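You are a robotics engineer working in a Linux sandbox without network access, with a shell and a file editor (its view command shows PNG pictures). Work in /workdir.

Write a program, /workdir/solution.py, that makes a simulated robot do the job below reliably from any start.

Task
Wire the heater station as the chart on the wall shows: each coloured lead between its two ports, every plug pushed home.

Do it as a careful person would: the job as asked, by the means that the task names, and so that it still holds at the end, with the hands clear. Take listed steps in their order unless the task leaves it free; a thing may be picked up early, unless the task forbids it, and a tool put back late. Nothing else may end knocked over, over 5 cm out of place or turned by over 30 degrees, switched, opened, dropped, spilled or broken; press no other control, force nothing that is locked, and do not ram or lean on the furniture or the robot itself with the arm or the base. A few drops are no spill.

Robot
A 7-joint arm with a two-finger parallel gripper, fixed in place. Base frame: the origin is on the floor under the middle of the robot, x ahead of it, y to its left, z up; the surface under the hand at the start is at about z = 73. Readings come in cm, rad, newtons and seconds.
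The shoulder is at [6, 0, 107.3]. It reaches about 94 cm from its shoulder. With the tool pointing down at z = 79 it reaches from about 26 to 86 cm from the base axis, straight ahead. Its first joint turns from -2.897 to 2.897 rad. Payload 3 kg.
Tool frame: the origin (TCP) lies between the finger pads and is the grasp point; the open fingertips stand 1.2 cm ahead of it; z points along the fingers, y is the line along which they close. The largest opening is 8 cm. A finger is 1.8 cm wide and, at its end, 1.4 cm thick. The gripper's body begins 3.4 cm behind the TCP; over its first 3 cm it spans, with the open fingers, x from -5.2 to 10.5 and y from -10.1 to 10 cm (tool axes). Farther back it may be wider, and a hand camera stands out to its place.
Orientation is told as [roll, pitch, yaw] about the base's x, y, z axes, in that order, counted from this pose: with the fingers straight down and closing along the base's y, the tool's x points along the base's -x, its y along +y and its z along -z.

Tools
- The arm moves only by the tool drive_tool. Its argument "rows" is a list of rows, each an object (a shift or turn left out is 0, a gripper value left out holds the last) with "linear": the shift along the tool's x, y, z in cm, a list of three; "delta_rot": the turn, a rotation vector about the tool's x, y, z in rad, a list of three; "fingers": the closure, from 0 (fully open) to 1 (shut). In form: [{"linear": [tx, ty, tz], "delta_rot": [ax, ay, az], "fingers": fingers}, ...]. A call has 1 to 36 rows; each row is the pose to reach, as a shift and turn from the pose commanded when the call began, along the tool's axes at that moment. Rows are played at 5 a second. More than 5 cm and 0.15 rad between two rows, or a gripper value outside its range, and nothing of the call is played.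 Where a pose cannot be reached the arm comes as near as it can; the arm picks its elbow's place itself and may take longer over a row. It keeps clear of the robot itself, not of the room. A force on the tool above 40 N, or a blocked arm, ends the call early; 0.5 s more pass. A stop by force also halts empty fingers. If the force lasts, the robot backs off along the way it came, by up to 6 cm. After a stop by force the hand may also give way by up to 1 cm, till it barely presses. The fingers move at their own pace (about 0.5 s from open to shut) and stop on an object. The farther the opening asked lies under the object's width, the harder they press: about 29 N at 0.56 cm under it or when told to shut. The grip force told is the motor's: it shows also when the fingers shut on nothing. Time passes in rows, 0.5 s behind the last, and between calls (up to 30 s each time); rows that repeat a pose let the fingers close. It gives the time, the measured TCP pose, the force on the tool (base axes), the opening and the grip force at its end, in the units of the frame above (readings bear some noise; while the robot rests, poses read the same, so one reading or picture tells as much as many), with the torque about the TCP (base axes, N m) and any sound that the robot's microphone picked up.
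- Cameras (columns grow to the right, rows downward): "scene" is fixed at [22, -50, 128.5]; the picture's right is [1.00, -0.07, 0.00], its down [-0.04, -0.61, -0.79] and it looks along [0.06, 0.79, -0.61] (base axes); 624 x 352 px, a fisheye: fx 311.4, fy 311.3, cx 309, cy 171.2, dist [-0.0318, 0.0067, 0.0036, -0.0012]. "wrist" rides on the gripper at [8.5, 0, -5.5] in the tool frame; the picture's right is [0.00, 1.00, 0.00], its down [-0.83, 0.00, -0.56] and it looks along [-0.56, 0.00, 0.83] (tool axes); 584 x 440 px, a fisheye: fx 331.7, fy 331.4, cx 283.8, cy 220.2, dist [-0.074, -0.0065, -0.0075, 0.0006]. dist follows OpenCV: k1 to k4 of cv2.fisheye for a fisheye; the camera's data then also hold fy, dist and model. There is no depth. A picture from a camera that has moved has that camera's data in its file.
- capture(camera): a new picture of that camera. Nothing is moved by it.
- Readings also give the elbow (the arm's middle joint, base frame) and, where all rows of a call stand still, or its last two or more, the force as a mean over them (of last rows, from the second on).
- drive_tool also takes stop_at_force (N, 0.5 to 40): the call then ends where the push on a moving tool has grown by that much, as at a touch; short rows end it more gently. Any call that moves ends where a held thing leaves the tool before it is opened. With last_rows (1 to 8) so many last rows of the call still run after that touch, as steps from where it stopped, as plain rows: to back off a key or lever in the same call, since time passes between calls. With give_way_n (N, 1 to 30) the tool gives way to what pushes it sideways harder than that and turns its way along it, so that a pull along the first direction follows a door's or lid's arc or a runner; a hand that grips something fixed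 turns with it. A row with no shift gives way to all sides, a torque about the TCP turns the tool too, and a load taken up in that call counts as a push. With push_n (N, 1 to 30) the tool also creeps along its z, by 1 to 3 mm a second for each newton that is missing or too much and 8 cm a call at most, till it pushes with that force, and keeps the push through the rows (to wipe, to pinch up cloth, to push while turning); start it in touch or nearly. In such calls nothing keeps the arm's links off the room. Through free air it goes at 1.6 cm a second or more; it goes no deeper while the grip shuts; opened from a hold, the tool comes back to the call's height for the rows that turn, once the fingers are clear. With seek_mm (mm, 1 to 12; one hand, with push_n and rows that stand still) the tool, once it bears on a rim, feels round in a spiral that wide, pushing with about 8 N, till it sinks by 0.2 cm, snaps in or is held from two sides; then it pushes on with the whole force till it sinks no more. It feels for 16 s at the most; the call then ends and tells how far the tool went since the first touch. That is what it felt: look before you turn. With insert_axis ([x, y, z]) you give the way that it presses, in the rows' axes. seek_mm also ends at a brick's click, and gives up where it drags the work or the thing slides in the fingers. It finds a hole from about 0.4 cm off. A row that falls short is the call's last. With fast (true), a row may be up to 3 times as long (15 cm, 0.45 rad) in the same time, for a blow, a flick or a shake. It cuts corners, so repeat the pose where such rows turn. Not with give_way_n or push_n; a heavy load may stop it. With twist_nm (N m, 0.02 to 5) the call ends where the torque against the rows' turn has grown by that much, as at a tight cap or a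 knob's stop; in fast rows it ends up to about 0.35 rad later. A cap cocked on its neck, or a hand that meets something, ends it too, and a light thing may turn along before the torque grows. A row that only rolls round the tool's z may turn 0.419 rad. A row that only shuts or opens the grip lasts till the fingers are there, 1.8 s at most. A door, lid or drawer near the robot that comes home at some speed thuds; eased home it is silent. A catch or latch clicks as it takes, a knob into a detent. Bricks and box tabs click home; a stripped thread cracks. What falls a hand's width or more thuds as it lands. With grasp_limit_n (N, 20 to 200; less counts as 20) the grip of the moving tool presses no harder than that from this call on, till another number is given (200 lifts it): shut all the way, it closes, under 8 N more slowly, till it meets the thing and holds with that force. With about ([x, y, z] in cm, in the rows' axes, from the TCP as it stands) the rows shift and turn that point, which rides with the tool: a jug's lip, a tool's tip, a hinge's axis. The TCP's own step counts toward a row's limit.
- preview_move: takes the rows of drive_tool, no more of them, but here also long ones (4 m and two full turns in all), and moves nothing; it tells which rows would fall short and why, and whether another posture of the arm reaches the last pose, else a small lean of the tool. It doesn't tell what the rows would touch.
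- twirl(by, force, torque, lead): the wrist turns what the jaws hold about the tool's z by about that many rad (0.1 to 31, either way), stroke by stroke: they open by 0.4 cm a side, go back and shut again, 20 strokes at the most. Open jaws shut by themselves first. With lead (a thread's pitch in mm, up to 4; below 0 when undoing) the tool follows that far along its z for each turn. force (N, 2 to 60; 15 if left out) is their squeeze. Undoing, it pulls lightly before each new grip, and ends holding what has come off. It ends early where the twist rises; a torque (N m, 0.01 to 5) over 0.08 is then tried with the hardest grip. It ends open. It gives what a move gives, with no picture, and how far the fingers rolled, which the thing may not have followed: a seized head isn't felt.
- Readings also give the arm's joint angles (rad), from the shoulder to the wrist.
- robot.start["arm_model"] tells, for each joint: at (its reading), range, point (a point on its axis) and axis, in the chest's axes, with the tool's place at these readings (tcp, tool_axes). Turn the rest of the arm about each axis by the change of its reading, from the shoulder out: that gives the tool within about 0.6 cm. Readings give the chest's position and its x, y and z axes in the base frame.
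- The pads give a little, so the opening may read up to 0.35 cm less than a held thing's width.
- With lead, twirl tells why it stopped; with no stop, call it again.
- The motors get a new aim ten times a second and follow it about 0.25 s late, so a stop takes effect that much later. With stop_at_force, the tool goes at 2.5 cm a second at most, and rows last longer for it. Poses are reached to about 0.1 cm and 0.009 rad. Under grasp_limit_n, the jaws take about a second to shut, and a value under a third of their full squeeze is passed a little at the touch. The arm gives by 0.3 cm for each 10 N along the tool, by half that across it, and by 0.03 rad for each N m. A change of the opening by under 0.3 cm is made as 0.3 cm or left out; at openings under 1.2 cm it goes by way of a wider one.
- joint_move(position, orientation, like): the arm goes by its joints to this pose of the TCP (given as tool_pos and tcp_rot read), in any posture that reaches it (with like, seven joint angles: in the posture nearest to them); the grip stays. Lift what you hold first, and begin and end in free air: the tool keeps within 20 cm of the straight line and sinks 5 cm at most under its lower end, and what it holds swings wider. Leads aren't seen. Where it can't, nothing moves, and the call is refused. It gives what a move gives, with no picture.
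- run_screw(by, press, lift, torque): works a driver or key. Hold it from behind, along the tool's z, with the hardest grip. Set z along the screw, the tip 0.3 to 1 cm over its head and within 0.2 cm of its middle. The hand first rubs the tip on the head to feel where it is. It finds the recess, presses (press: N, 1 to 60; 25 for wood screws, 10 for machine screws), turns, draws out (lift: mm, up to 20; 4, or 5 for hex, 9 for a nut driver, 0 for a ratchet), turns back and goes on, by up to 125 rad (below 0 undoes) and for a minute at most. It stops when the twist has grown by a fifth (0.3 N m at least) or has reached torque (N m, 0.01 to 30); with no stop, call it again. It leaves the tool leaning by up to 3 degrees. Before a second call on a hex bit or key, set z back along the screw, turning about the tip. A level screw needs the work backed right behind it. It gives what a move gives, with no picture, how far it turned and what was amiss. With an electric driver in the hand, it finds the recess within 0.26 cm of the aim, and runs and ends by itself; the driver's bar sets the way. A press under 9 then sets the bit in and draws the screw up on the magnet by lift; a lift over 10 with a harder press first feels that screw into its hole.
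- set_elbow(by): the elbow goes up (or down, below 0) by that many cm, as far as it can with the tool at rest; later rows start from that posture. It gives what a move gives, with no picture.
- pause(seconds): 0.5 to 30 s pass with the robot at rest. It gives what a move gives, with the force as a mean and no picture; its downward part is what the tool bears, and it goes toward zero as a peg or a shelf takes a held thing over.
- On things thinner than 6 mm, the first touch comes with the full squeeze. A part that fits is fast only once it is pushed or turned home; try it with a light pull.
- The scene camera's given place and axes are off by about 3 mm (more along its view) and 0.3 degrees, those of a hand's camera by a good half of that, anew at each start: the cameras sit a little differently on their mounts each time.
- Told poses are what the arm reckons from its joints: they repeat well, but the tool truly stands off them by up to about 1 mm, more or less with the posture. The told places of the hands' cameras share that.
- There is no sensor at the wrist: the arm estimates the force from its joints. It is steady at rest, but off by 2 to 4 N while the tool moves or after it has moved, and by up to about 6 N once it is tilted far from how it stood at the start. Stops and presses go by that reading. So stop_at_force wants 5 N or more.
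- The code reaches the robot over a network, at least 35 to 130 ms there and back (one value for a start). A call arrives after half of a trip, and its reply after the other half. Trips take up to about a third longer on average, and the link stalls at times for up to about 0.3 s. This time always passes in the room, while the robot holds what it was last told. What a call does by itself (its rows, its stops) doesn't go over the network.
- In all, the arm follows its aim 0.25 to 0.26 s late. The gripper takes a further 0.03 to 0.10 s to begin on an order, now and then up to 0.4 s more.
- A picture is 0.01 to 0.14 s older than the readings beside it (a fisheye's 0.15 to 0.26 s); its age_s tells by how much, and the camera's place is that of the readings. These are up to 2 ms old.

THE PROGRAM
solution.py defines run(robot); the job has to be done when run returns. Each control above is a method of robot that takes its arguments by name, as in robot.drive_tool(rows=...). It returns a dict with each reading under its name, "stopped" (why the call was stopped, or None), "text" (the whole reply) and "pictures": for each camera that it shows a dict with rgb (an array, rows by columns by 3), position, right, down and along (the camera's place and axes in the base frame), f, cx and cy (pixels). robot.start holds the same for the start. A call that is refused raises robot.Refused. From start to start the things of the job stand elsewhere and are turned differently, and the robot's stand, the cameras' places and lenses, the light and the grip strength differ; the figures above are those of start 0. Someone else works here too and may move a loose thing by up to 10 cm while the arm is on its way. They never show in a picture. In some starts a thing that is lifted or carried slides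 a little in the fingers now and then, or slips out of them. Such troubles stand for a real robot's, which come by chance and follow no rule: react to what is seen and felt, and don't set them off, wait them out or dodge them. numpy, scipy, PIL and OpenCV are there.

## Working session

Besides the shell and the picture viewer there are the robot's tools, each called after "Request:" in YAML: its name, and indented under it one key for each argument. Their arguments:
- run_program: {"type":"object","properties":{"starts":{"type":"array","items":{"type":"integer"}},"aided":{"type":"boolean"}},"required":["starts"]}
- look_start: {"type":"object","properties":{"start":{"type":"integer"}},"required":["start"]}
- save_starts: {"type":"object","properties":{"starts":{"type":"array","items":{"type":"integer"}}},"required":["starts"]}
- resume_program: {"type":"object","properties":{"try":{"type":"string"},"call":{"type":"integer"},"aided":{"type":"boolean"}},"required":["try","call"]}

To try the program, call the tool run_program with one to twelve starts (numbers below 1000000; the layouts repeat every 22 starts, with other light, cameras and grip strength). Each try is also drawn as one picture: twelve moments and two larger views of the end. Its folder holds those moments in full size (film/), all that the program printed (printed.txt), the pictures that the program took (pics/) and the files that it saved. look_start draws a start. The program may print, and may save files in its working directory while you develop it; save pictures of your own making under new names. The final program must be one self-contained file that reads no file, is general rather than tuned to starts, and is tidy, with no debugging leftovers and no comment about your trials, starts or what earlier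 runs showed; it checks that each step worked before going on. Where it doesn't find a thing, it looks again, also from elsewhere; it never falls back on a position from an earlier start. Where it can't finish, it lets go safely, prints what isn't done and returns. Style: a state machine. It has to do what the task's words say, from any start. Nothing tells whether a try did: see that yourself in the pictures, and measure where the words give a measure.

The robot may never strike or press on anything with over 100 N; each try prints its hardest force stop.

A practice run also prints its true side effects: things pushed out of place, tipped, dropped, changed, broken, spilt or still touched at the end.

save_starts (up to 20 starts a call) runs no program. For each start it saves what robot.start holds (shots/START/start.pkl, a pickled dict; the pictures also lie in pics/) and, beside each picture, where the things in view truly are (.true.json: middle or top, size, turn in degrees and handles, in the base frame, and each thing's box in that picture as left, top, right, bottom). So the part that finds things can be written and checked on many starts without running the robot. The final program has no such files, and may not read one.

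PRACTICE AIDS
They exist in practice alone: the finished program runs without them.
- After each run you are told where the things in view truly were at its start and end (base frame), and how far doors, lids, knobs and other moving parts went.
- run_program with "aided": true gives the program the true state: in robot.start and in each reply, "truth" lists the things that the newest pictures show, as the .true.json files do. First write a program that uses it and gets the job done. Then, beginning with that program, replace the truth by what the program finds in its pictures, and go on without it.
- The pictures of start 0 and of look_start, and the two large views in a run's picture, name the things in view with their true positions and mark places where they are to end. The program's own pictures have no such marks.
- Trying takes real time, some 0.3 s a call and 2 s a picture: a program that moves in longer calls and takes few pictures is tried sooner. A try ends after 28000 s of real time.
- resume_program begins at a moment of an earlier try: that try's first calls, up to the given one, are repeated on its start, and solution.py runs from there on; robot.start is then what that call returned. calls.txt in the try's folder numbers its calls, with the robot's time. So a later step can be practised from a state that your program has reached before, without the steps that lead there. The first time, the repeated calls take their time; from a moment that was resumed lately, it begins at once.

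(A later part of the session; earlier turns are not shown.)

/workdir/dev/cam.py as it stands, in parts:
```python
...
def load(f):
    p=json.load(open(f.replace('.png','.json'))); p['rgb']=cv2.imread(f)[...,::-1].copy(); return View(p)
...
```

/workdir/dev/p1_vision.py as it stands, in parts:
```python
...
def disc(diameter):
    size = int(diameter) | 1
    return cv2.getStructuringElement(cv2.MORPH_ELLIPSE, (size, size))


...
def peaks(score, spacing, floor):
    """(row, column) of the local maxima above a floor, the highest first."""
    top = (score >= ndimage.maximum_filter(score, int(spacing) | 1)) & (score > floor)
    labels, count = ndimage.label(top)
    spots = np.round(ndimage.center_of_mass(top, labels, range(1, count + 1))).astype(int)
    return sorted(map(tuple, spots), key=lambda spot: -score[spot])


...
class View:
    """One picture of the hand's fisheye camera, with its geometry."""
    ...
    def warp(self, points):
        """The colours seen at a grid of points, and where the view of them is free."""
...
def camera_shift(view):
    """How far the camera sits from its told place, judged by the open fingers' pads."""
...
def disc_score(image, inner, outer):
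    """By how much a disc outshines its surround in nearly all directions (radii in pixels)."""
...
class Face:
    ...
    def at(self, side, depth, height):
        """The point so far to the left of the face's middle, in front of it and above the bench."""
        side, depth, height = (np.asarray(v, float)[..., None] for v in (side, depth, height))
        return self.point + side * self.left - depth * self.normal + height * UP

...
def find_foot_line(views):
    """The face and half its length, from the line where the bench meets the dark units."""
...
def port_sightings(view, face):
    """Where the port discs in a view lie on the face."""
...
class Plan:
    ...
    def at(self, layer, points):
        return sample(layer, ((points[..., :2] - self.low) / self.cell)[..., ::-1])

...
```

```bash
cd /workdir; ls; ls dev runs; wc -l dev/*.py; cat dev/p1_vision.py
```

```text
dev
pics
runs
shots
solution.py
start0
dev:
a.png
b.png
cam.py
lib0.py
m2.py
m_scene0.png
m_scene1.png
m_scene2.png
m_scene3.png
m_wrist0.png
m_wrist1.png
m_wrist2.png
m_wrist3.png
mm.py
mont.py
p1_vision.py
t1.py
t2.py
t3.py
t4.py
t5.py
t6.py
t7.py
tv1.py

runs:
002_start1
004_start2
005_start2
006_start0
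006_start1
006_start4
006_start5
007_start2
008_start2
009_start0
   28 dev/cam.py
   40 dev/lib0.py
   21 dev/m2.py
   13 dev/mm.py
   14 dev/mont.py
  561 dev/p1_vision.py
   15 dev/t1.py
    8 dev/t2.py
   22 dev/t3.py
   21 dev/t4.py
    9 dev/t5.py
   36 dev/t6.py
   14 dev/t7.py
   30 dev/tv1.py
  832 total
"""Wire the heater station as the chart on the wall shows.

The hand camera finds the row of ports and reads the chart. Leads that lie in
front of the units are laid aside. Each lead is then lifted by one plug, laid
out so that its other plug lands on a free spot, and both plugs are pushed
home; the supply lead comes last. Lengths are in cm, angles in rad, forces in N.
"""
from collections import Counter
from dataclasses import dataclass

import cv2
import numpy as np
from scipy import ndimage, optimize
from scipy.spatial.transform import Rotation

TABLE = 73.0
UP = np.array([0.0, 0.0, 1.0])

# Plugs: a strain relief, a coloured barrel and a pin, in that order.
BARREL = 3.0
RELIEF = 1.0
RADIUS = {"red": 0.8, "blue": 0.8, "yellow": 0.65, "green": 0.65, "white": 0.7}
PIN = {"red": 3.0, "blue": 3.0, "yellow": 1.4, "green": 1.4, "white": 1.0}
COLOURS = tuple(RADIUS)
SUPPLY_COLOUR = "white"
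# Share of red, green and blue above or below grey, with the bench taken as grey.
CHROMA = {"red": (0.239, -0.109, -0.129), "yellow": (0.146, 0.067, -0.211),
          "blue": (-0.145, -0.047, 0.194), "green": (-0.110, 0.173, -0.062)}
PORT_RADIUS = 1.25
PORT_COUNT = 2 * len(COLOURS)

# The hand camera's nominal place and axes (right, down, along) in the tool frame.
CAMERA_PLACE = np.array([8.5, 0.0, -5.45])
CAMERA_AXES = np.array([[0.0, 1.0, 0.0], [-0.8272, 0.0, -0.562], [-0.562, 0.0, 0.8272]])
FULL_OPENING = 8.0


def direction(heading, pitch=0.0):
    """Unit vector(s) with this heading about z and this rise."""
    heading = np.asarray(heading, float)
    return np.stack([np.cos(heading) * np.cos(pitch), np.sin(heading) * np.cos(pitch),
                     np.sin(pitch) + 0 * heading], -1)


def wrap(angle):
    return (angle + np.pi) % (2 * np.pi) - np.pi


def ramp(value, low, high):
    return np.clip((value - low) / (high - low), 0, 1)


def distance(a, b):
    """Distance on the bench's plane."""
    return np.linalg.norm((np.asarray(a) - np.asarray(b))[..., :2], axis=-1)


def disc(diameter):
    size = int(diameter) | 1
    return cv2.getStructuringElement(cv2.MORPH_ELLIPSE, (size, size))


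def sample(image, uv):
    """Bilinear values of a one-channel image at (column, row) places."""
    return ndimage.map_coordinates(image, [uv[..., 1], uv[..., 0]], order=1, mode="nearest")


def peaks(score, spacing, floor):
    """(row, column) of the local maxima above a floor, the highest first."""
    top = (score >= ndimage.maximum_filter(score, int(spacing) | 1)) & (score > floor)
    labels, count = ndimage.label(top)
    spots = np.round(ndimage.center_of_mass(top, labels, range(1, count + 1))).astype(int)
    return sorted(map(tuple, spots), key=lambda spot: -score[spot])


# ---------------------------------------------------------------- pictures

class View:
    """One picture of the hand's fisheye camera, with its geometry."""

    def __init__(self, picture, shift, balance, opening):
        self.rgb = np.asarray(picture["rgb"], np.float32) / np.float32(balance)
        self.axes = np.array([picture["right"], picture["down"], picture["along"]], float)
        self.tool_axes = self.axes.T @ CAMERA_AXES
        self.tool_place = np.array(picture["position"], float) - self.tool_axes @ CAMERA_PLACE
        self.place = self.tool_place + self.tool_axes @ (CAMERA_PLACE + shift)
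        self.focal = np.array([picture["f"], picture["fy"]])
        self.centre = np.array([picture["cx"], picture["cy"]])
        self.lens = np.r_[np.asarray(picture["dist"], float)[::-1], 1.0]
        self.opening = opening

    def project(self, points):
        q = (points - self.place) @ self.axes.T
        radius = np.hypot(q[..., 0], q[..., 1]) + 1e-9
        angle = np.minimum(np.arctan2(radius, q[..., 2]), 1.3)
        scale = angle * np.polyval(self.lens, angle * angle) / radius
        return q[..., :2] * scale[..., None] * self.focal + self.centre

    def warp(self, points):
        """The colours seen at a grid of points, and where the view of them is free."""
        uv = self.project(points).astype(np.float32)
        colours = cv2.remap(self.rgb, uv[..., 0], uv[..., 1], cv2.INTER_LINEAR)
        height, width = self.rgb.shape[:2]
        inside = ((uv >= 1) & (uv <= [width - 2, height - 2])).all(-1)
        inside &= np.linalg.norm(uv - self.centre, axis=-1) < 0.93 * self.focal[0]
        ray = (points - self.place) @ self.tool_axes
        reach = (CAMERA_PLACE[0] - 0.9) / np.maximum(-ray[..., 0], 1e-6)
        across, ahead = np.abs(ray[..., 1] * reach), CAMERA_PLACE[2] + ray[..., 2] * reach
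        half = self.opening / 2
        finger = (ahead < 1.4) & (across > 0.8 * half - 0.4) & (across < half + 3.4)
        return colours, inside & ~finger & (ahead > -2.6)

    def contrast(self, colour=None):
        """An image in which things of this colour are bright; with none, the brightness."""
        if colour in CHROMA:
            image = self.rgb @ np.float32(CHROMA[colour] / np.linalg.norm(CHROMA[colour]))
        else:
            image = self.rgb.mean(-1)
            if colour:
                image = image - np.ptp(cv2.GaussianBlur(self.rgb, (0, 0), 1.0), axis=-1)
        return cv2.GaussianBlur(image, (0, 0), 0.8)


def hues(rgb):
    """How surely each pixel shows each of the saturated lead colours, 0 to 1."""
    chroma = (rgb - rgb.mean(-1, keepdims=True)) / (rgb.sum(-1, keepdims=True) + 25)
    size = np.linalg.norm(chroma, axis=-1) + 1e-6
    shares = {}
    for colour, typical in CHROMA.items():
        norm = np.linalg.norm(typical)
        along = chroma @ np.float32(typical / norm)
        shares[colour] = np.float32(ramp(along / norm, 0.22, 0.55) * ramp(along / size, 0.84, 0.93))
    return shares


def camera_shift(view):
    """How far the camera sits from its told place, judged by the open fingers' pads."""
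    pad = view.opening / 2 + 0.945
    dark, light = [], []
    for side in (1, -1):
        for z in np.linspace(-0.1, 0.8, 10):
            dark.append([0.9, side * (pad - 0.05), z])
            light.append([0.9, side * (pad + 0.05), z])
        for x in np.linspace(-0.6, 0.5, 10):
            dark.append([x, side * (pad - 0.035), -0.375])
            light.append([x, side * (pad + 0.035), -0.445])
    probes, image = np.array([light, dark]), view.contrast()

    def step(shifts):
        points = (probes - shifts[..., None, None, :]) @ view.tool_axes.T + view.tool_place
        values = sample(image, view.project(points))
        edges = (values[..., 0, :] - values[..., 1, :]).reshape(shifts.shape[:-1] + (4, -1))
        return np.sqrt(np.maximum(edges.mean(-1), 1e-3)).sum(-1)

    ticks = np.linspace(-0.8, 0.8, 21)
    grid = np.stack(np.meshgrid(ticks, ticks, ticks), -1).reshape(-1, 3)
    best = grid[np.argmax(step(grid))]
    simplex = best + 0.05 * np.vstack([np.zeros(3), np.eye(3)])
    return optimize.minimize(lambda s: -step(s), best, method="Nelder-Mead",
                             options={"initial_simplex": simplex, "xatol": 1e-3}).x


def disc_score(image, inner, outer):
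    """By how much a disc outshines its surround in nearly all directions (radii in pixels)."""
    level = cv2.GaussianBlur(np.log(image + 8), (0, 0), 0.3 * (outer - inner))
    steps = []
    for x, y, _ in direction(np.linspace(0, 2 * np.pi, 16, endpoint=False)):
        near, far = (np.roll(level, (round(r * y), round(r * x)), (0, 1)) for r in (inner, outer))
        steps.append(near - far)
    return np.sort(steps, axis=0)[3]


# ---------------------------------------------------------------- outlines

def outline(view, cloud):
    """Corners and outward normals of a convex body's outline in a picture."""
    uv = view.project(cloud)
    corners = uv[cv2.convexHull(uv.astype(np.float32), returnPoints=False)[:, 0]]
    sides = np.roll(corners, -1, 0) - corners
    normals = sides[:, ::-1] * [1, -1] / (np.linalg.norm(sides, axis=1, keepdims=True) + 1e-12)
    return corners, normals


def along_outline(view, cloud, count):
    """Evenly spaced points of an outline, and the normals there."""
    corners, normals = outline(view, cloud)
    loop = np.vstack([corners, corners[:1]])
    arc = np.r_[0, np.cumsum(np.linalg.norm(np.diff(loop, axis=0), axis=1))]
    stops = (np.arange(count) + 0.5) * arc[-1] / count
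    points = np.stack([np.interp(stops, arc, loop[:, k]) for k in (0, 1)], -1)
    return points, normals[np.searchsorted(arc, stops) - 1]


def find_edges(view, image, cloud, sign, count, window):
    """The strongest step of the right sign near each outline point, and its weight."""
    points, normals = along_outline(view, cloud, count)
    offsets = np.arange(-window, window + 0.01, 0.125)
    places = points[:, None] + offsets[:, None] * normals[:, None]
    step = sign * (sample(image, places - normals[:, None]) - sample(image, places + normals[:, None]))
    best = np.argmax(step * np.exp(-0.5 * (offsets / window) ** 2), axis=1)
    for _ in range(8):
        near = np.clip(best[:, None] + [-1, 0, 1], 0, len(offsets) - 1)
        best = near[np.arange(count), np.argmax(np.take_along_axis(step, near, 1), axis=1)]
    strength = step[np.arange(count), best]
    weight = ramp(strength / max(np.percentile(strength, 80), 6.0), 0.12, 0.45)
    return places[np.arange(count), best], weight * (np.abs(offsets[best]) < window - 0.1)


def outline_strength(view, image, bodies):
    """How well the bodies' outlines lie on steps in the image."""
    total = 0.0
    for cloud, sign, count in bodies:
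        points, normals = along_outline(view, cloud, count)
        step = sign * (sample(image, points - 1.5 * normals) - sample(image, points + 1.5 * normals))
        total += (np.sign(step) * np.sqrt(np.abs(step))).sum()
    return total


def fit_outlines(views, colour, model, guess, spread, windows=(5, 3, 2, 2)):
    """Fit model(x), a list of (points, sign, samples), to the edges in the views.

    Returns x and the share of the first body's outline that lies on an edge.
    """
    images = [view.contrast(colour) for view in views]
    guess = x = np.asarray(guess, float)

    def misfit(x, edges):
        bodies, parts = model(x), []
        for view, index, points, _ in edges:
            corners, normals = outline(view, bodies[index][0])
            parts.append(((points[:, None] - corners) * normals).sum(-1).max(1))
        return parts

    def residuals(step, edges):
        parts = [gap * weight / np.sqrt(1 + (gap / 0.7) ** 2)
                 for gap, (*_, weight) in zip(misfit(x + step * 0.01, edges), edges)]
        return np.concatenate(parts + [(x + step * 0.01 - guess) / spread])

    for window in windows:
        edges = [(view, index) + find_edges(view, image, *body, window)
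                 for view, image in zip(views, images) for index, body in enumerate(model(x))]
        x = x + 0.01 * optimize.least_squares(residuals, np.ones(len(x)), args=(edges,),
                                              diff_step=1e-3, max_nfev=15).x
    shares = [np.mean((np.abs(gap) < 1.0) & (weight > 0.3))
              for gap, (_, index, _, weight) in zip(misfit(x, edges), edges) if index == 0]
    return x, min(shares)


def rings(centre, axis, profile):
    """Points on circles round an axis; profile lists (place along it, radius)."""
    side = np.cross(UP, axis)
    side /= np.linalg.norm(side)
    turn = direction(np.linspace(0, 2 * np.pi, 40, endpoint=False))
    ring = turn[:, :1] * side + turn[:, 1:2] * np.cross(axis, side)
    return np.concatenate([centre + place * axis + radius * ring for place, radius in profile])


def plug_bodies(colour, centre, axis):
    """The bright barrel and the dark strain relief of a plug, for fit_outlines."""
    half, radius = BARREL / 2, RADIUS[colour]
    barrel = [(-half, radius - 0.1), (0.1 - half, radius), (half - 0.1, radius), (half, radius - 0.1)]
    relief = [(-half, 0.42), (-half - RELIEF, 0.28)]
    return [(rings(centre, axis, barrel), 1, 64), (rings(centre, axis, relief), -1, 24)]


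# ---------------------------------------------------------------- the station

@dataclass
class Face:
    """The upright plane of the units' fronts; its heading points into the units."""
    point: np.ndarray
    heading: float

    @property
    def normal(self):
        return direction(self.heading)

    @property
    def left(self):
        return direction(self.heading + np.pi / 2)

    def at(self, side, depth, height):
        """The point so far to the left of the face's middle, in front of it and above the bench."""
        side, depth, height = (np.asarray(v, float)[..., None] for v in (side, depth, height))
        return self.point + side * self.left - depth * self.normal + height * UP

    def side(self, points):
        return (points - self.point) @ self.left

    def depth(self, points):
        return (self.point - points) @ self.normal


def face_through(points):
    """The face that runs through these points, with its middle between the outer ones."""
    slope, offset = np.polyfit(points[:, 1], points[:, 0], 1)
    middle = (points[:, 1].min() + points[:, 1].max()) / 2
    return Face(np.array([offset + slope * middle, middle, TABLE]), -np.arctan(slope))


def mosaic(views, points):
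    """Colours at a grid of points, each from the nearest view, with the bench at level 100."""
    image = np.full(points.shape, 100, np.float32)
    nearest = np.full(points.shape[:2], np.inf)
    for view in views:
        colours, free = view.warp(points)
        if not free.any():
            continue
        reach = np.where(free, distance(points, view.place), np.inf)
        closer = reach < nearest
        image[closer] = colours[closer] * (100 / np.median(colours[free][::7]))
        nearest[closer] = reach[closer]
    return image, np.isfinite(nearest)


def find_foot_line(views):
    """The face and half its length, from the line where the bench meets the dark units."""
    x, y = np.meshgrid(np.arange(55, 96, 0.2), np.arange(-65, 55, 0.5), indexing="ij")
    points = np.stack([x, y, np.full_like(x, TABLE)], -1)
    image, _ = mosaic(views, points)
    level = np.log(ndimage.median_filter(image.min(-1), (9, 3)) + 5)
    drop = np.roll(level, 4, 0) - np.roll(ndimage.percentile_filter(level, 70, (21, 1)), -13, 0)
    drop[:4] = drop[-24:] = 0
    slope = np.roll(level, 2, 0) - np.roll(level, -2, 0)
    rows = np.argmax(np.minimum(drop, slope), axis=0)
    columns = np.flatnonzero(np.minimum(drop, slope).max(0) > 0.4)
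    feet = points[rows[columns], columns]
    if len(feet) < 40:
        return None
    best = np.zeros(len(feet), bool)
    for lean in np.linspace(-0.3, 0.3, 61):
        offset = feet[:, 0] - lean * feet[:, 1]
        agree = np.abs(offset[:, None] - offset) < 0.5
        best = max(best, agree[np.argmax(agree.sum(1))], key=np.sum)
    feet = feet[best]
    runs = np.split(feet, np.flatnonzero(np.diff(feet[:, 1]) > 1.6) + 1)
    runs = [run for run in runs if len(run) >= 8]
    if sum(map(len, runs)) < 40:
        return None
    feet = np.concatenate(runs)
    return face_through(feet), np.ptp(feet[:, 1]) / 2


def port_sightings(view, face):
    """Where the port discs in a view lie on the face."""
    cell = 0.06
    height, side = np.meshgrid(np.arange(0.5, 9, cell), np.arange(-14, 14, cell), indexing="ij")
    points = face.at(side + face.side(view.place), 0, height)
    image, free = view.warp(points)
    score = disc_score(image.min(-1), 1.0 / cell, 1.5 / cell)
    score *= cv2.erode(free.astype(np.uint8), disc(2.6 / cell), borderValue=0)
    found = []
    for spot in peaks(score, 3 / cell, 0.1):
        def place(x, start=points[spot]):
            return start + x[0] * face.left + x[1] * UP
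        x, share = fit_outlines([view], None, lambda x: [(rings(place(x), face.normal, [(0, x[2])]), 1, 64)],
                                [0, 0, PORT_RADIUS], [0.5, 0.5, 0.05], (4, 2))
        if share > 0.6:
            found.append(place(x))
    return found


def locate_ports(views, face):
    """The face and the ports on it from left to right, each crossed from several views."""
    groups = []
    for view in views:
        for point in port_sightings(view, face):
            group = next((g for g in groups if np.linalg.norm(g[0][1] - point) < 1.8), None)
            if group is None:
                groups.append(group := [])
            group.append((view.place, point))
    crossings = []
    for group in groups:
        rays = [(point - eye) / np.linalg.norm(point - eye) for eye, point in group]
        flats = [np.eye(3) - np.outer(ray, ray) for ray in rays]
        if np.linalg.eigvalsh(sum(flats))[0] > 0.05:
            crossings.append(np.linalg.solve(sum(flats), sum(f @ g[0] for f, g in zip(flats, group))))
    if len(crossings) < 4:
        return face, []
    face = face_through(np.array(crossings))
    ports = []
    for group in groups:
        hits = np.array([eye + (point - eye) * face.depth(eye) / ((point - eye) @ face.normal)
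                         for eye, point in group])
        weights = [1 / (9 + face.side(eye - point + face.point) ** 2) for eye, point in group]
        ports.append(np.average(hits, axis=0, weights=weights))
    height = np.median([port[2] for port in ports])
    ports = sorted((p for p in ports if abs(p[2] - height) < 0.6), key=lambda p: -face.side(p))
    return face_through(np.array(ports)), ports


def read_chart(view, face):
    """The lead colour at each of the chart's port dots from left to right, or None."""
    cell, span = 0.1, 40.0
    height, side = np.meshgrid(np.arange(-25, 12, cell), np.arange(36, -36, -cell), indexing="ij")
    points = view.place + span * face.normal + side[..., None] * face.left + height[..., None] * UP
    image, free = view.warp(points)
    smooth = cv2.GaussianBlur(image, (0, 0), 1.5)
    shares = hues(smooth)
    score = np.max([disc_score(image.max(-1), 0.25 * r / cell, r / cell) for r in (0.9, 1.1, 1.3)], axis=0)
    dots = np.array(peaks(score * free, 1.8 / cell, 0.35)).reshape(-1, 2)
    readings = []
    for row, _ in dots:
        line = dots[np.abs(dots[:, 0] - row) < 0.5 / cell][:PORT_COUNT]
        names = []
        for spot in map(tuple, line[np.argsort(line[:, 1])]):
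            colour = max(shares, key=lambda c: shares[c][spot])
            names.append(colour if shares[colour][spot] > 0.5 else "white")
        if all(names.count(colour) == 2 for colour in COLOURS):
            readings.append(tuple(names))
    return Counter(readings).most_common(1)[0][0] if readings else None


# ---------------------------------------------------------------- the leads

@dataclass
class Plug:
    """A plug by the middle of its barrel and the way its pin points."""
    colour: str
    centre: np.ndarray
    heading: float
    pitch: float = 0.0
    score: float = 0.0

    @property
    def axis(self):
        return direction(self.heading, self.pitch)


class Plan:
    """A map from above of a part of the bench, with one layer for each lead colour."""

    def __init__(self, views, low, high, cell, face, height=0.6):
        self.low, self.cell = np.asarray(low[:2], float), cell
        x, y = np.meshgrid(np.arange(low[0], high[0], cell), np.arange(low[1], high[1], cell), indexing="ij")
        self.points = np.stack([x, y, np.full_like(x, TABLE + height)], -1)
        image, seen = mosaic(views, self.points)
        image = cv2.GaussianBlur(image, (0, 0), 0.7)
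        self.seen = seen & (face.depth(self.points) > 0.2)
        self.layers = hues(image)
        coloured = cv2.dilate(np.max(list(self.layers.values()), axis=0), disc(0.25 / cell))
        level = image.mean(-1)
        ground = cv2.morphologyEx(np.where(coloured > 0.3, 255, level), cv2.MORPH_OPEN, disc(3.4 / cell))
        ground = np.minimum(ground, level)
        self.layers["white"] = np.float32(ramp(level / (ground + 1), 1.22, 1.5) * (1 - coloured))
        for layer in self.layers.values():
            layer *= self.seen
        self.clutter = np.max(list(self.layers.values()), axis=0)
        around = cv2.morphologyEx(level, cv2.MORPH_CLOSE, disc(1.5 / cell))
        self.dark = np.float32(ramp(1 - level / (np.minimum(around, 100) + 1), 0.15, 0.45) * (1 - self.clutter))

    def at(self, layer, points):
        return sample(layer, ((points[..., :2] - self.low) / self.cell)[..., ::-1])

    def plug_score(self, colour, centres, headings):
        """How much each place and heading looks like a plug of this colour."""
        radius, layer = RADIUS[colour], self.layers[colour]
        ahead, side = direction(headings)[:, None], direction(headings + np.pi / 2)[:, None]

        def mean(image, lengths, widths):
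            s, t = (v.reshape(-1, 1) for v in np.meshgrid(lengths, widths))
            return self.at(image, centres[:, None, None] + s * ahead + t * side).mean(-1)

        return (mean(layer, np.linspace(-1.25, 1.25, 6), [0.25 - radius, 0, radius - 0.25])
                - 0.7 * mean(layer, np.linspace(-1.3, 1.3, 4), [-radius - 0.3, radius + 0.3])
                - 0.3 * mean(layer, [2.2], [-0.55, 0.55]) - 0.2 * mean(layer, [-2.2], [0])
                + 0.3 * mean(self.dark, [-2.3, -2.0], [0]) + 0.3 * mean(layer, [-3.3, -2.9], [0]))

    def plugs(self, colour):
        """The plugs of this colour that lie on the bench, the clearest first."""
        kernel = disc(1.1 / self.cell).astype(np.float32)
        fill = cv2.GaussianBlur(cv2.filter2D(self.layers[colour], -1, kernel / kernel.sum()), (0, 0), 0.3 / self.cell)
        found = []
        for spot in peaks(fill, 1.2 / self.cell, 0.6)[:12]:
            centre, heading = self.points[spot], 0.0
            for reach, turn, steps in ((1.2, np.pi, 37), (0.25, 0.15, 11)):
                ticks = np.linspace(-reach, reach, 11)
                centres = centre + np.stack(np.meshgrid(ticks, ticks, [0]), -1).reshape(-1, 3)
                headings = heading + np.linspace(-turn, turn, steps)
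                scores = self.plug_score(colour, centres, headings)
                i, k = np.unravel_index(np.argmax(scores), scores.shape)
                centre, heading = centres[i], headings[k]
            if scores[i, k] > 0.9:
                found.append(Plug(colour, np.r_[centre[:2], TABLE + RADIUS[colour]], wrap(heading), 0.0, scores[i, k]))
        distinct = []
        for plug in sorted(found, key=lambda p: -p.score):
            if all(distance(plug.centre, other.centre) > 1.15 for other in distinct) and not any(
                    distance(plug.centre, other.centre) < 3 and abs((plug.centre - other.centre)
                    @ direction(other.heading + np.pi / 2)) < 1 for other in distinct):
                distinct.append(plug)
        return distinct[:2]

    def cord(self, colour):
        """Points along the cord of this colour where it runs alone, and its headings there."""
        mask = self.layers[colour] > 0.4
        labels, _ = ndimage.label(mask, np.ones((3, 3)))
        for index, box in enumerate(ndimage.find_objects(labels), 1):
            if max(part.stop - part.start for part in box) * self.cell < 4.0:
                mask[box] &= labels[box] != index
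        points = self.points[mask]
        _, first = np.unique(np.floor(points[:, :2] / 0.6), axis=0, return_index=True)
        centres, headings = [], []
        for point in points[first]:
            near = points[distance(points, point) < 0.9]
            if len(near) * self.cell ** 2 < 0.3:
                continue
            sizes, axes = np.linalg.eigh(np.cov(near[:, :2].T))
            if sizes[0] < 0.2 ** 2 and sizes[1] > 0.4 ** 2:
                centres.append(near.mean(0))
                headings.append(np.arctan2(axes[1, 1], axes[0, 1]))
        return np.reshape(centres, (-1, 3)), np.array(headings)

    def clearance(self, without):
        """A layer that gives the distance to the nearest lead other than this one."""
        others = np.max([layer for colour, layer in self.layers.items() if colour != without], axis=0)
        others = cv2.blur(others, (3, 3)) > 0.45
        return np.float32(ndimage.distance_transform_edt(~others) * self.cell)


def fit_lying_plug(views, plug):
    """A plug's full pose from close views, and how much of its outline they confirm."""
    def model(x):
        return plug_bodies(plug.colour, x[:3], direction(x[3], x[4]))

    rise = (0.01, 0.005) if len(views) == 1 else (0.3, 0.1)
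    x, share = fit_outlines(views, plug.colour, model, np.r_[plug.centre, plug.heading, plug.pitch],
                            [0.5, 0.5, rise[0], 0.3, rise[1]], (8, 5, 3, 2))
    return Plug(plug.colour, x[:3], x[3], x[4]), share


def fit_held_plug(view, colour, expected, pitch):
    """Barrel middle and pitch of the held plug in the tool frame, and the confirmed share.

    The pitch is the tilt that the tool must have for the plug to lie level.
    """
    def model(x):
        centre = view.tool_place + view.tool_axes @ x[:3]
        return plug_bodies(colour, centre, view.tool_axes @ [-np.cos(x[3]), 0, np.sin(x[3])])

    image = view.contrast(colour)
    guesses = [np.r_[expected + [ahead, 0, lower], pitch + turn]
               for ahead in np.linspace(-0.8, 0.8, 5) for lower in np.linspace(-0.9, 1.0, 20)
               for turn in np.linspace(-0.3, 0.3, 7)]
    guesses.sort(key=lambda x: -outline_strength(view, image, model(x)))
    fits = [fit_outlines([view], colour, model, guess, [0.4, 0.1, 0.4, 0.15], (4, 3, 2, 2))
            for guess in [np.r_[expected, pitch]] + guesses[:3]]
    x, share = max(fits, key=lambda fit: outline_strength(view, image, model(fit[0])))
    return x[:3], x[3], share


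def fit_seated_plug(view, colour, port, face):
    """The gap between a plugged barrel and the face, and the confirmed share of its outline."""
    def model(x):
        centre = port - (BARREL / 2 + x[0]) * face.normal + x[1] * face.left + x[2] * UP
        return plug_bodies(colour, centre, face.normal)

    image = view.contrast(colour)
    guess = max(([gap, 0, 0] for gap in np.arange(-0.2, PIN[colour], 0.1)),
                key=lambda x: outline_strength(view, image, model(x)))
    x, share = fit_outlines([view], colour, model, guess, [0.5, 0.1, 0.02], (3, 2, 2))
    return x[0], share
```

```bash
cd /workdir; cat dev/tv1.py; cat dev/lib0.py; cat dev/mm.py; cat solution.py
```

```text
from p1_vision import *
import pickle,json,time,sys
np.set_printoptions(suppress=True,precision=2,linewidth=170)
def save(f,im): cv2.imwrite(f,np.ascontiguousarray(np.clip(im,0,255).astype(np.uint8)[...,::-1]))
sh=[]
for s in range(22):
    d=pickle.load(open(f'../shots/{s}/start.pkl','rb')); v=View(d['pictures']['wrist'],np.zeros(3),np.ones(3),8.0)
    sh.append(camera_shift(v))
sh=np.array(sh)@CAMERA_AXES.T; print('shift cam',sh.mean(0),sh.std(0),sh[2],np.abs(sh).max(0))
for s in (0,1,4,5):
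    log=[r for r in pickle.load(open(f'../runs/006_start{s}/log.pkl','rb')) if r.get('pictures')]
    P=[r['pictures']['wrist'] for r in log]
    shs=np.array([camera_shift(View(p,np.zeros(3),np.ones(3),8.0)) for p in P]); shift=np.median(shs,0); print('shift',shift,shs.std(0))
    v=View(P[1],shift,np.ones(3),8.); ref=np.median(v.rgb[20:200,150:430].reshape(-1,3),0); bal=ref/ref.mean()
    V=[View(p,shift,bal,8.) for p in P]
    t=time.time(); face,half=find_foot_line(V[:3]); print(face,half,time.time()-t)
    t=time.time(); f2,ports=locate_ports(V[4:],face); print(f2,len(ports),time.time()-t); print(np.array(ports).T)
    print(read_chart(V[3],face))
    t=time.time(); plan=Plan(V[:3],(30,-65),(82,50),0.1,face); print('plan',time.time()-t)
    th={}
    for r in log:
        tt=r['truth']; tt=tt['things'] if isinstance(tt,dict) else tt
        for q in tt:
            if 'plug' in q['name']: th[(q['name'],tuple(q['centre']))]=q
    for c in COLOURS:
        for p in plan.plugs(c):
            mid=p.centre+p.axis*(PIN[c]-1)/2
            e=min((mid-k[1] for k in th if k[0][:3]==c[:3]),key=np.linalg.norm)
            print(' ',c,p.centre[:2],round(np.degrees(p.heading)),round(p.score,2),e[:2],end=';')
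    print(time.time()-t)
import numpy as np, cv2, pickle, time
from scipy.spatial.transform import Rotation as Rot
R0=np.diag([-1.,1,-1])
def rot_of(r): return Rot.from_euler('xyz',r['tcp_rot']).as_matrix()@R0
def tool_R(heading,tilt,flip=False):
    R=Rot.from_euler('z',heading).as_matrix()@Rot.from_euler('y',-tilt).as_matrix()@R0
    if flip: R=R@np.diag([-1.,-1,1])
    return R
class Arm:
    def __init__(s,robot):
        s.robot=robot; s.r=robot.start; s.log=[]
    @property
    def p(s): return np.array(s.r['tool_pos'])
    @property
    def R(s): return rot_of(s.r)
    def rows(s,p,R,step=4.5,astep=0.14,fingers=None):
        d=s.R.T@(np.array(p,float)-s.p); w=Rot.from_matrix(s.R.T@R).as_rotvec()
        n=int(max(1,np.ceil(np.linalg.norm(d)/step),np.ceil(np.linalg.norm(w)/astep)))
        rows=[{'linear':list(map(float,d*k/n)),'delta_rot':list(map(float,w*k/n))} for k in range(1,n+1)]
        if fingers is not None:
            for r in rows: r['fingers']=fingers
        return rows
    def go(s,p,R,step=4.5,fingers=None,**kw):
        rows=s.rows(p,R,step,fingers=fingers)
        s.r=s.robot.drive_tool(rows=rows,**kw); s.keep(s.r)
        (s.r['stopped'] or 'heard' in s.r) and print('go',np.round(p,2),'->',s.p,str(s.r['stopped'])[:70],s.r['force'],s.r.get('heard'))
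        return s.r
    def keep(s,r): s.log.append(r)
    def cap(s,c='wrist'):
        r=s.robot.capture(camera=c); s.keep(r); return r
    def save(s): pickle.dump(s.log,open('log.pkl','wb'))
def hold(a,n=2,**kw):
    f=kw.pop('fingers',None)
    rows=[{'linear':[0,0,0]} for _ in range(n)]
    if f is not None:
        for r in rows: r['fingers']=f
    a.r=a.robot.drive_tool(rows=rows,**kw); a.keep(a.r); print('hold',a.p,a.r['stopped'],a.r['force'],a.r['grip_width'],a.r['grasp_force']); return a.r
def tr(r,name):
    for t in r.get('truth',[]) if isinstance(r.get('truth'),list) else r['truth']['things']:
        if t['name']==name: print('   T',t['centre'],t['tilt'],t['yaw'],t['foot_top_z'])
import sys,cv2,numpy as np
# mm.py out cols scale files...
out,cols,sc=sys.argv[1],int(sys.argv[2]),float(sys.argv[3])
ims=[]
for f in sys.argv[4:]:
    im=cv2.imread(f)
    if 'wrist' in f: im=im[::-1,::-1].copy()
    im=cv2.resize(im,None,fx=sc,fy=sc,interpolation=cv2.INTER_CUBIC if sc>1 else cv2.INTER_AREA)
    cv2.putText(im,f.split('/')[-1][:14],(5,18),0,.55,(0,255,255),1); ims.append(im)
H=max(i.shape[0] for i in ims);W=max(i.shape[1] for i in ims)
ims=[np.pad(i,((0,H-i.shape[0]),(0,W-i.shape[1]),(0,0))) for i in ims]
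while len(ims)%cols: ims.append(ims[0]*0)
cv2.imwrite(out,np.vstack([np.hstack(ims[i:i+cols]) for i in range(0,len(ims),cols)]))
import numpy as np, cv2, pickle, time
from scipy.spatial.transform import Rotation as Rot
R0=np.diag([-1.,1,-1])
def rot_of(r): return Rot.from_euler('xyz',r['tcp_rot']).as_matrix()@R0
def tool_R(heading,tilt,flip=False):
    R=Rot.from_euler('z',heading).as_matrix()@Rot.from_euler('y',-tilt).as_matrix()@R0
    if flip: R=R@np.diag([-1.,-1,1])
    return R
class Arm:
    def __init__(s,robot):
        s.robot=robot; s.r=robot.start; s.log=[]
    @property
    def p(s): return np.array(s.r['tool_pos'])
    @property
    def R(s): return rot_of(s.r)
    def rows(s,p,R,step=4.5,astep=0.14,fingers=None):
        d=s.R.T@(np.array(p,float)-s.p); w=Rot.from_matrix(s.R.T@R).as_rotvec()
        n=int(max(1,np.ceil(np.linalg.norm(d)/step),np.ceil(np.linalg.norm(w)/astep)))
        rows=[{'linear':list(map(float,d*k/n)),'delta_rot':list(map(float,w*k/n))} for k in range(1,n+1)]
        if fingers is not None:
            for r in rows: r['fingers']=fingers
        return rows
    def go(s,p,R,step=4.5,fingers=None,**kw):
        rows=s.rows(p,R,step,fingers=fingers)
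        s.r=s.robot.drive_tool(rows=rows,**kw); s.keep(s.r)
        (s.r['stopped'] or 'heard' in s.r) and print('go',np.round(p,2),'->',s.p,str(s.r['stopped'])[:70],s.r['force'],s.r.get('heard'))
        return s.r
    def keep(s,r): s.log.append(r)
    def cap(s,c='wrist'):
        r=s.robot.capture(camera=c); s.keep(r); return r
    def save(s): pickle.dump(s.log,open('log.pkl','wb'))
def hold(a,n=2,**kw):
    f=kw.pop('fingers',None)
    rows=[{'linear':[0,0,0]} for _ in range(n)]
    if f is not None:
        for r in rows: r['fingers']=f
    a.r=a.robot.drive_tool(rows=rows,**kw); a.keep(a.r); print('hold',a.p,a.r['stopped'],a.r['force'],a.r['grip_width'],a.r['grasp_force']); return a.r
def tr(r,name):
    for t in r.get('truth',[]) if isinstance(r.get('truth'),list) else r['truth']['things']:
        if t['name']==name: print('   T',t['centre'],t['tilt'],t['yaw'],t['foot_top_z'])
def run(robot):
    a=Arm(robot); d=np.radians
    def pinch(c,h,z,to,t=20,op=0.6):
        u=np.array([np.cos(h),np.sin(h),0]); R=tool_R(h,d(t)); p=np.array([c[0],c[1],z])+0.2*u
        a.go(p+[-2,0,10],R,fingers=op)
        a.go(p+[0,0,1.5],R,step=3); a.go(p+[0,0,0.4],R,step=1); a.go(p,R,step=0.1);  a.cap()
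        hold(a,4,fingers=1)
        a.go(p+[-2,0,6],R,step=2); hold(a,1); a.cap()
        a.go([to[0],to[1],79],R,step=2.5); hold(a,1);  a.go([to[0],to[1],76],R,step=2.5); hold(a,2,fingers=0.5)
        a.go([to[0]+8,to[1],100],tool_R(0,0),fingers=0); a.cap()
    pinch((74.0,-23),d(-22),74.5,(45,-20))
    pinch((67.1,43.2),d(-46),74.56,(50,35))
    pinch((63.4,-34.5),d(60),74.52,(50,-40),op=0.5)
    a.save()
```

```bash
cd /workdir/dev; python mm.py a.png 2 1 ../runs/006_start0/pics/*wrist.png | tail -1; ls ../runs/006_start0/pics/; python - <<'E'
from p1_vision import *
import pickle
np.set_printoptions(suppress=True,precision=2,linewidth=170)
log=[r for r in pickle.load(open('../runs/006_start0/log.pkl','rb')) if r.get('pictures')]
P=[r['pictures']['wrist'] for r in log]
shift=camera_shift(View(P[1],np.zeros(3),np.ones(3),8.0))
V=[View(p,shift,np.ones(3),8.) for p in P]
face,half=find_foot_line(V[:3]); print(face,half)
ims=[]
for view in V[4:]:
    cell=0.06
    height, side = np.meshgrid(np.arange(0.5, 9, cell), np.arange(-14, 14, cell), indexing="ij")
    points = face.at(side + face.side(view.place), 0, height)
    image, free = view.warp(points)
    score = disc_score(image.min(-1), 1.0 / cell, 1.5 / cell)
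    s2=score*cv2.erode(free.astype(np.uint8), disc(2.6 / cell), borderValue=0)
    print(view.place,score.max(),s2.max(),[ (points[s],s2[s]) for s in peaks(s2,3/cell,0.1)], port_sightings(view,face))
    ims.append(np.hstack([image*(0.5+0.5*free[...,None]),np.repeat(np.clip(score*400,0,255)[...,None],3,-1)])[::-1])
cv2.imwrite('b.png',np.vstack(ims)[...,::-1])
E
```

```text
000_scene.json
000_scene.png
000_wrist.json
000_wrist.png
002_wrist.json
002_wrist.png
004_wrist.json
004_wrist.png
007_wrist.json
007_wrist.png
009_wrist.json
009_wrist.png
011_wrist.json
011_wrist.png
014_wrist.json
014_wrist.png
016_wrist.json
016_wrist.png
Face(point=array([79.56,  1.5 , 73.  ]), heading=np.float64(-0.0009466148908702488)) 37.0
[60.56 16.25 88.09] 0.46228933 0.45918965 [(array([79.59, 27.74, 77.1 ]), np.float32(0.45918965)), (array([79.58, 16.76, 77.22]), np.float32(0.41943836)), (array([79.57, 11.54, 77.22]), np.float32(0.39280963)), (array([79.57,  6.38, 77.16]), np.float32(0.3556881))] [array([79.59, 27.77, 77.14]), array([79.58, 16.72, 77.19]), array([79.57, 11.55, 77.21]), array([79.57,  6.37, 77.23])]
[60.52 -3.88 87.91] 0.46652174 0.46652174 [(array([79.56,  1.18, 77.22]), np.float32(0.46652174)), (array([79.56, -3.98, 77.16]), np.float32(0.42863202)), (array([79.57,  6.34, 76.98]), np.float32(0.3921299)), (array([ 79.55, -15.02,  77.04]), np.float32(0.33115077)), (array([79.56, -8.24, 80.7 ]), np.float32(0.14246678))] [array([79.56,  1.17, 77.17]), array([79.56, -3.99, 77.18]), array([79.57,  6.34, 77.16]), array([ 79.55, -15.01,  77.18])]
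[ 60.49 -25.86  87.91] 0.45950103 0.45790958 [(array([ 79.54, -21.16,  77.16]), np.float32(0.45790958)), (array([ 79.55, -15.22,  76.98]), np.float32(0.3866415)), (array([ 79.53, -32.08,  76.98]), np.float32(0.27250004)), (array([ 79.54, -25.96,  80.7 ]), np.float32(0.18611526))] [array([ 79.54, -21.18,  77.18]), array([ 79.55, -15.25,  77.17]), array([ 79.53, -32.05,  77.21])][ WARN:0@0.937] global loadsave.cpp:1063 imwrite_ Unsupported depth image for selected encoder is fallbacked to CV_8U.
```

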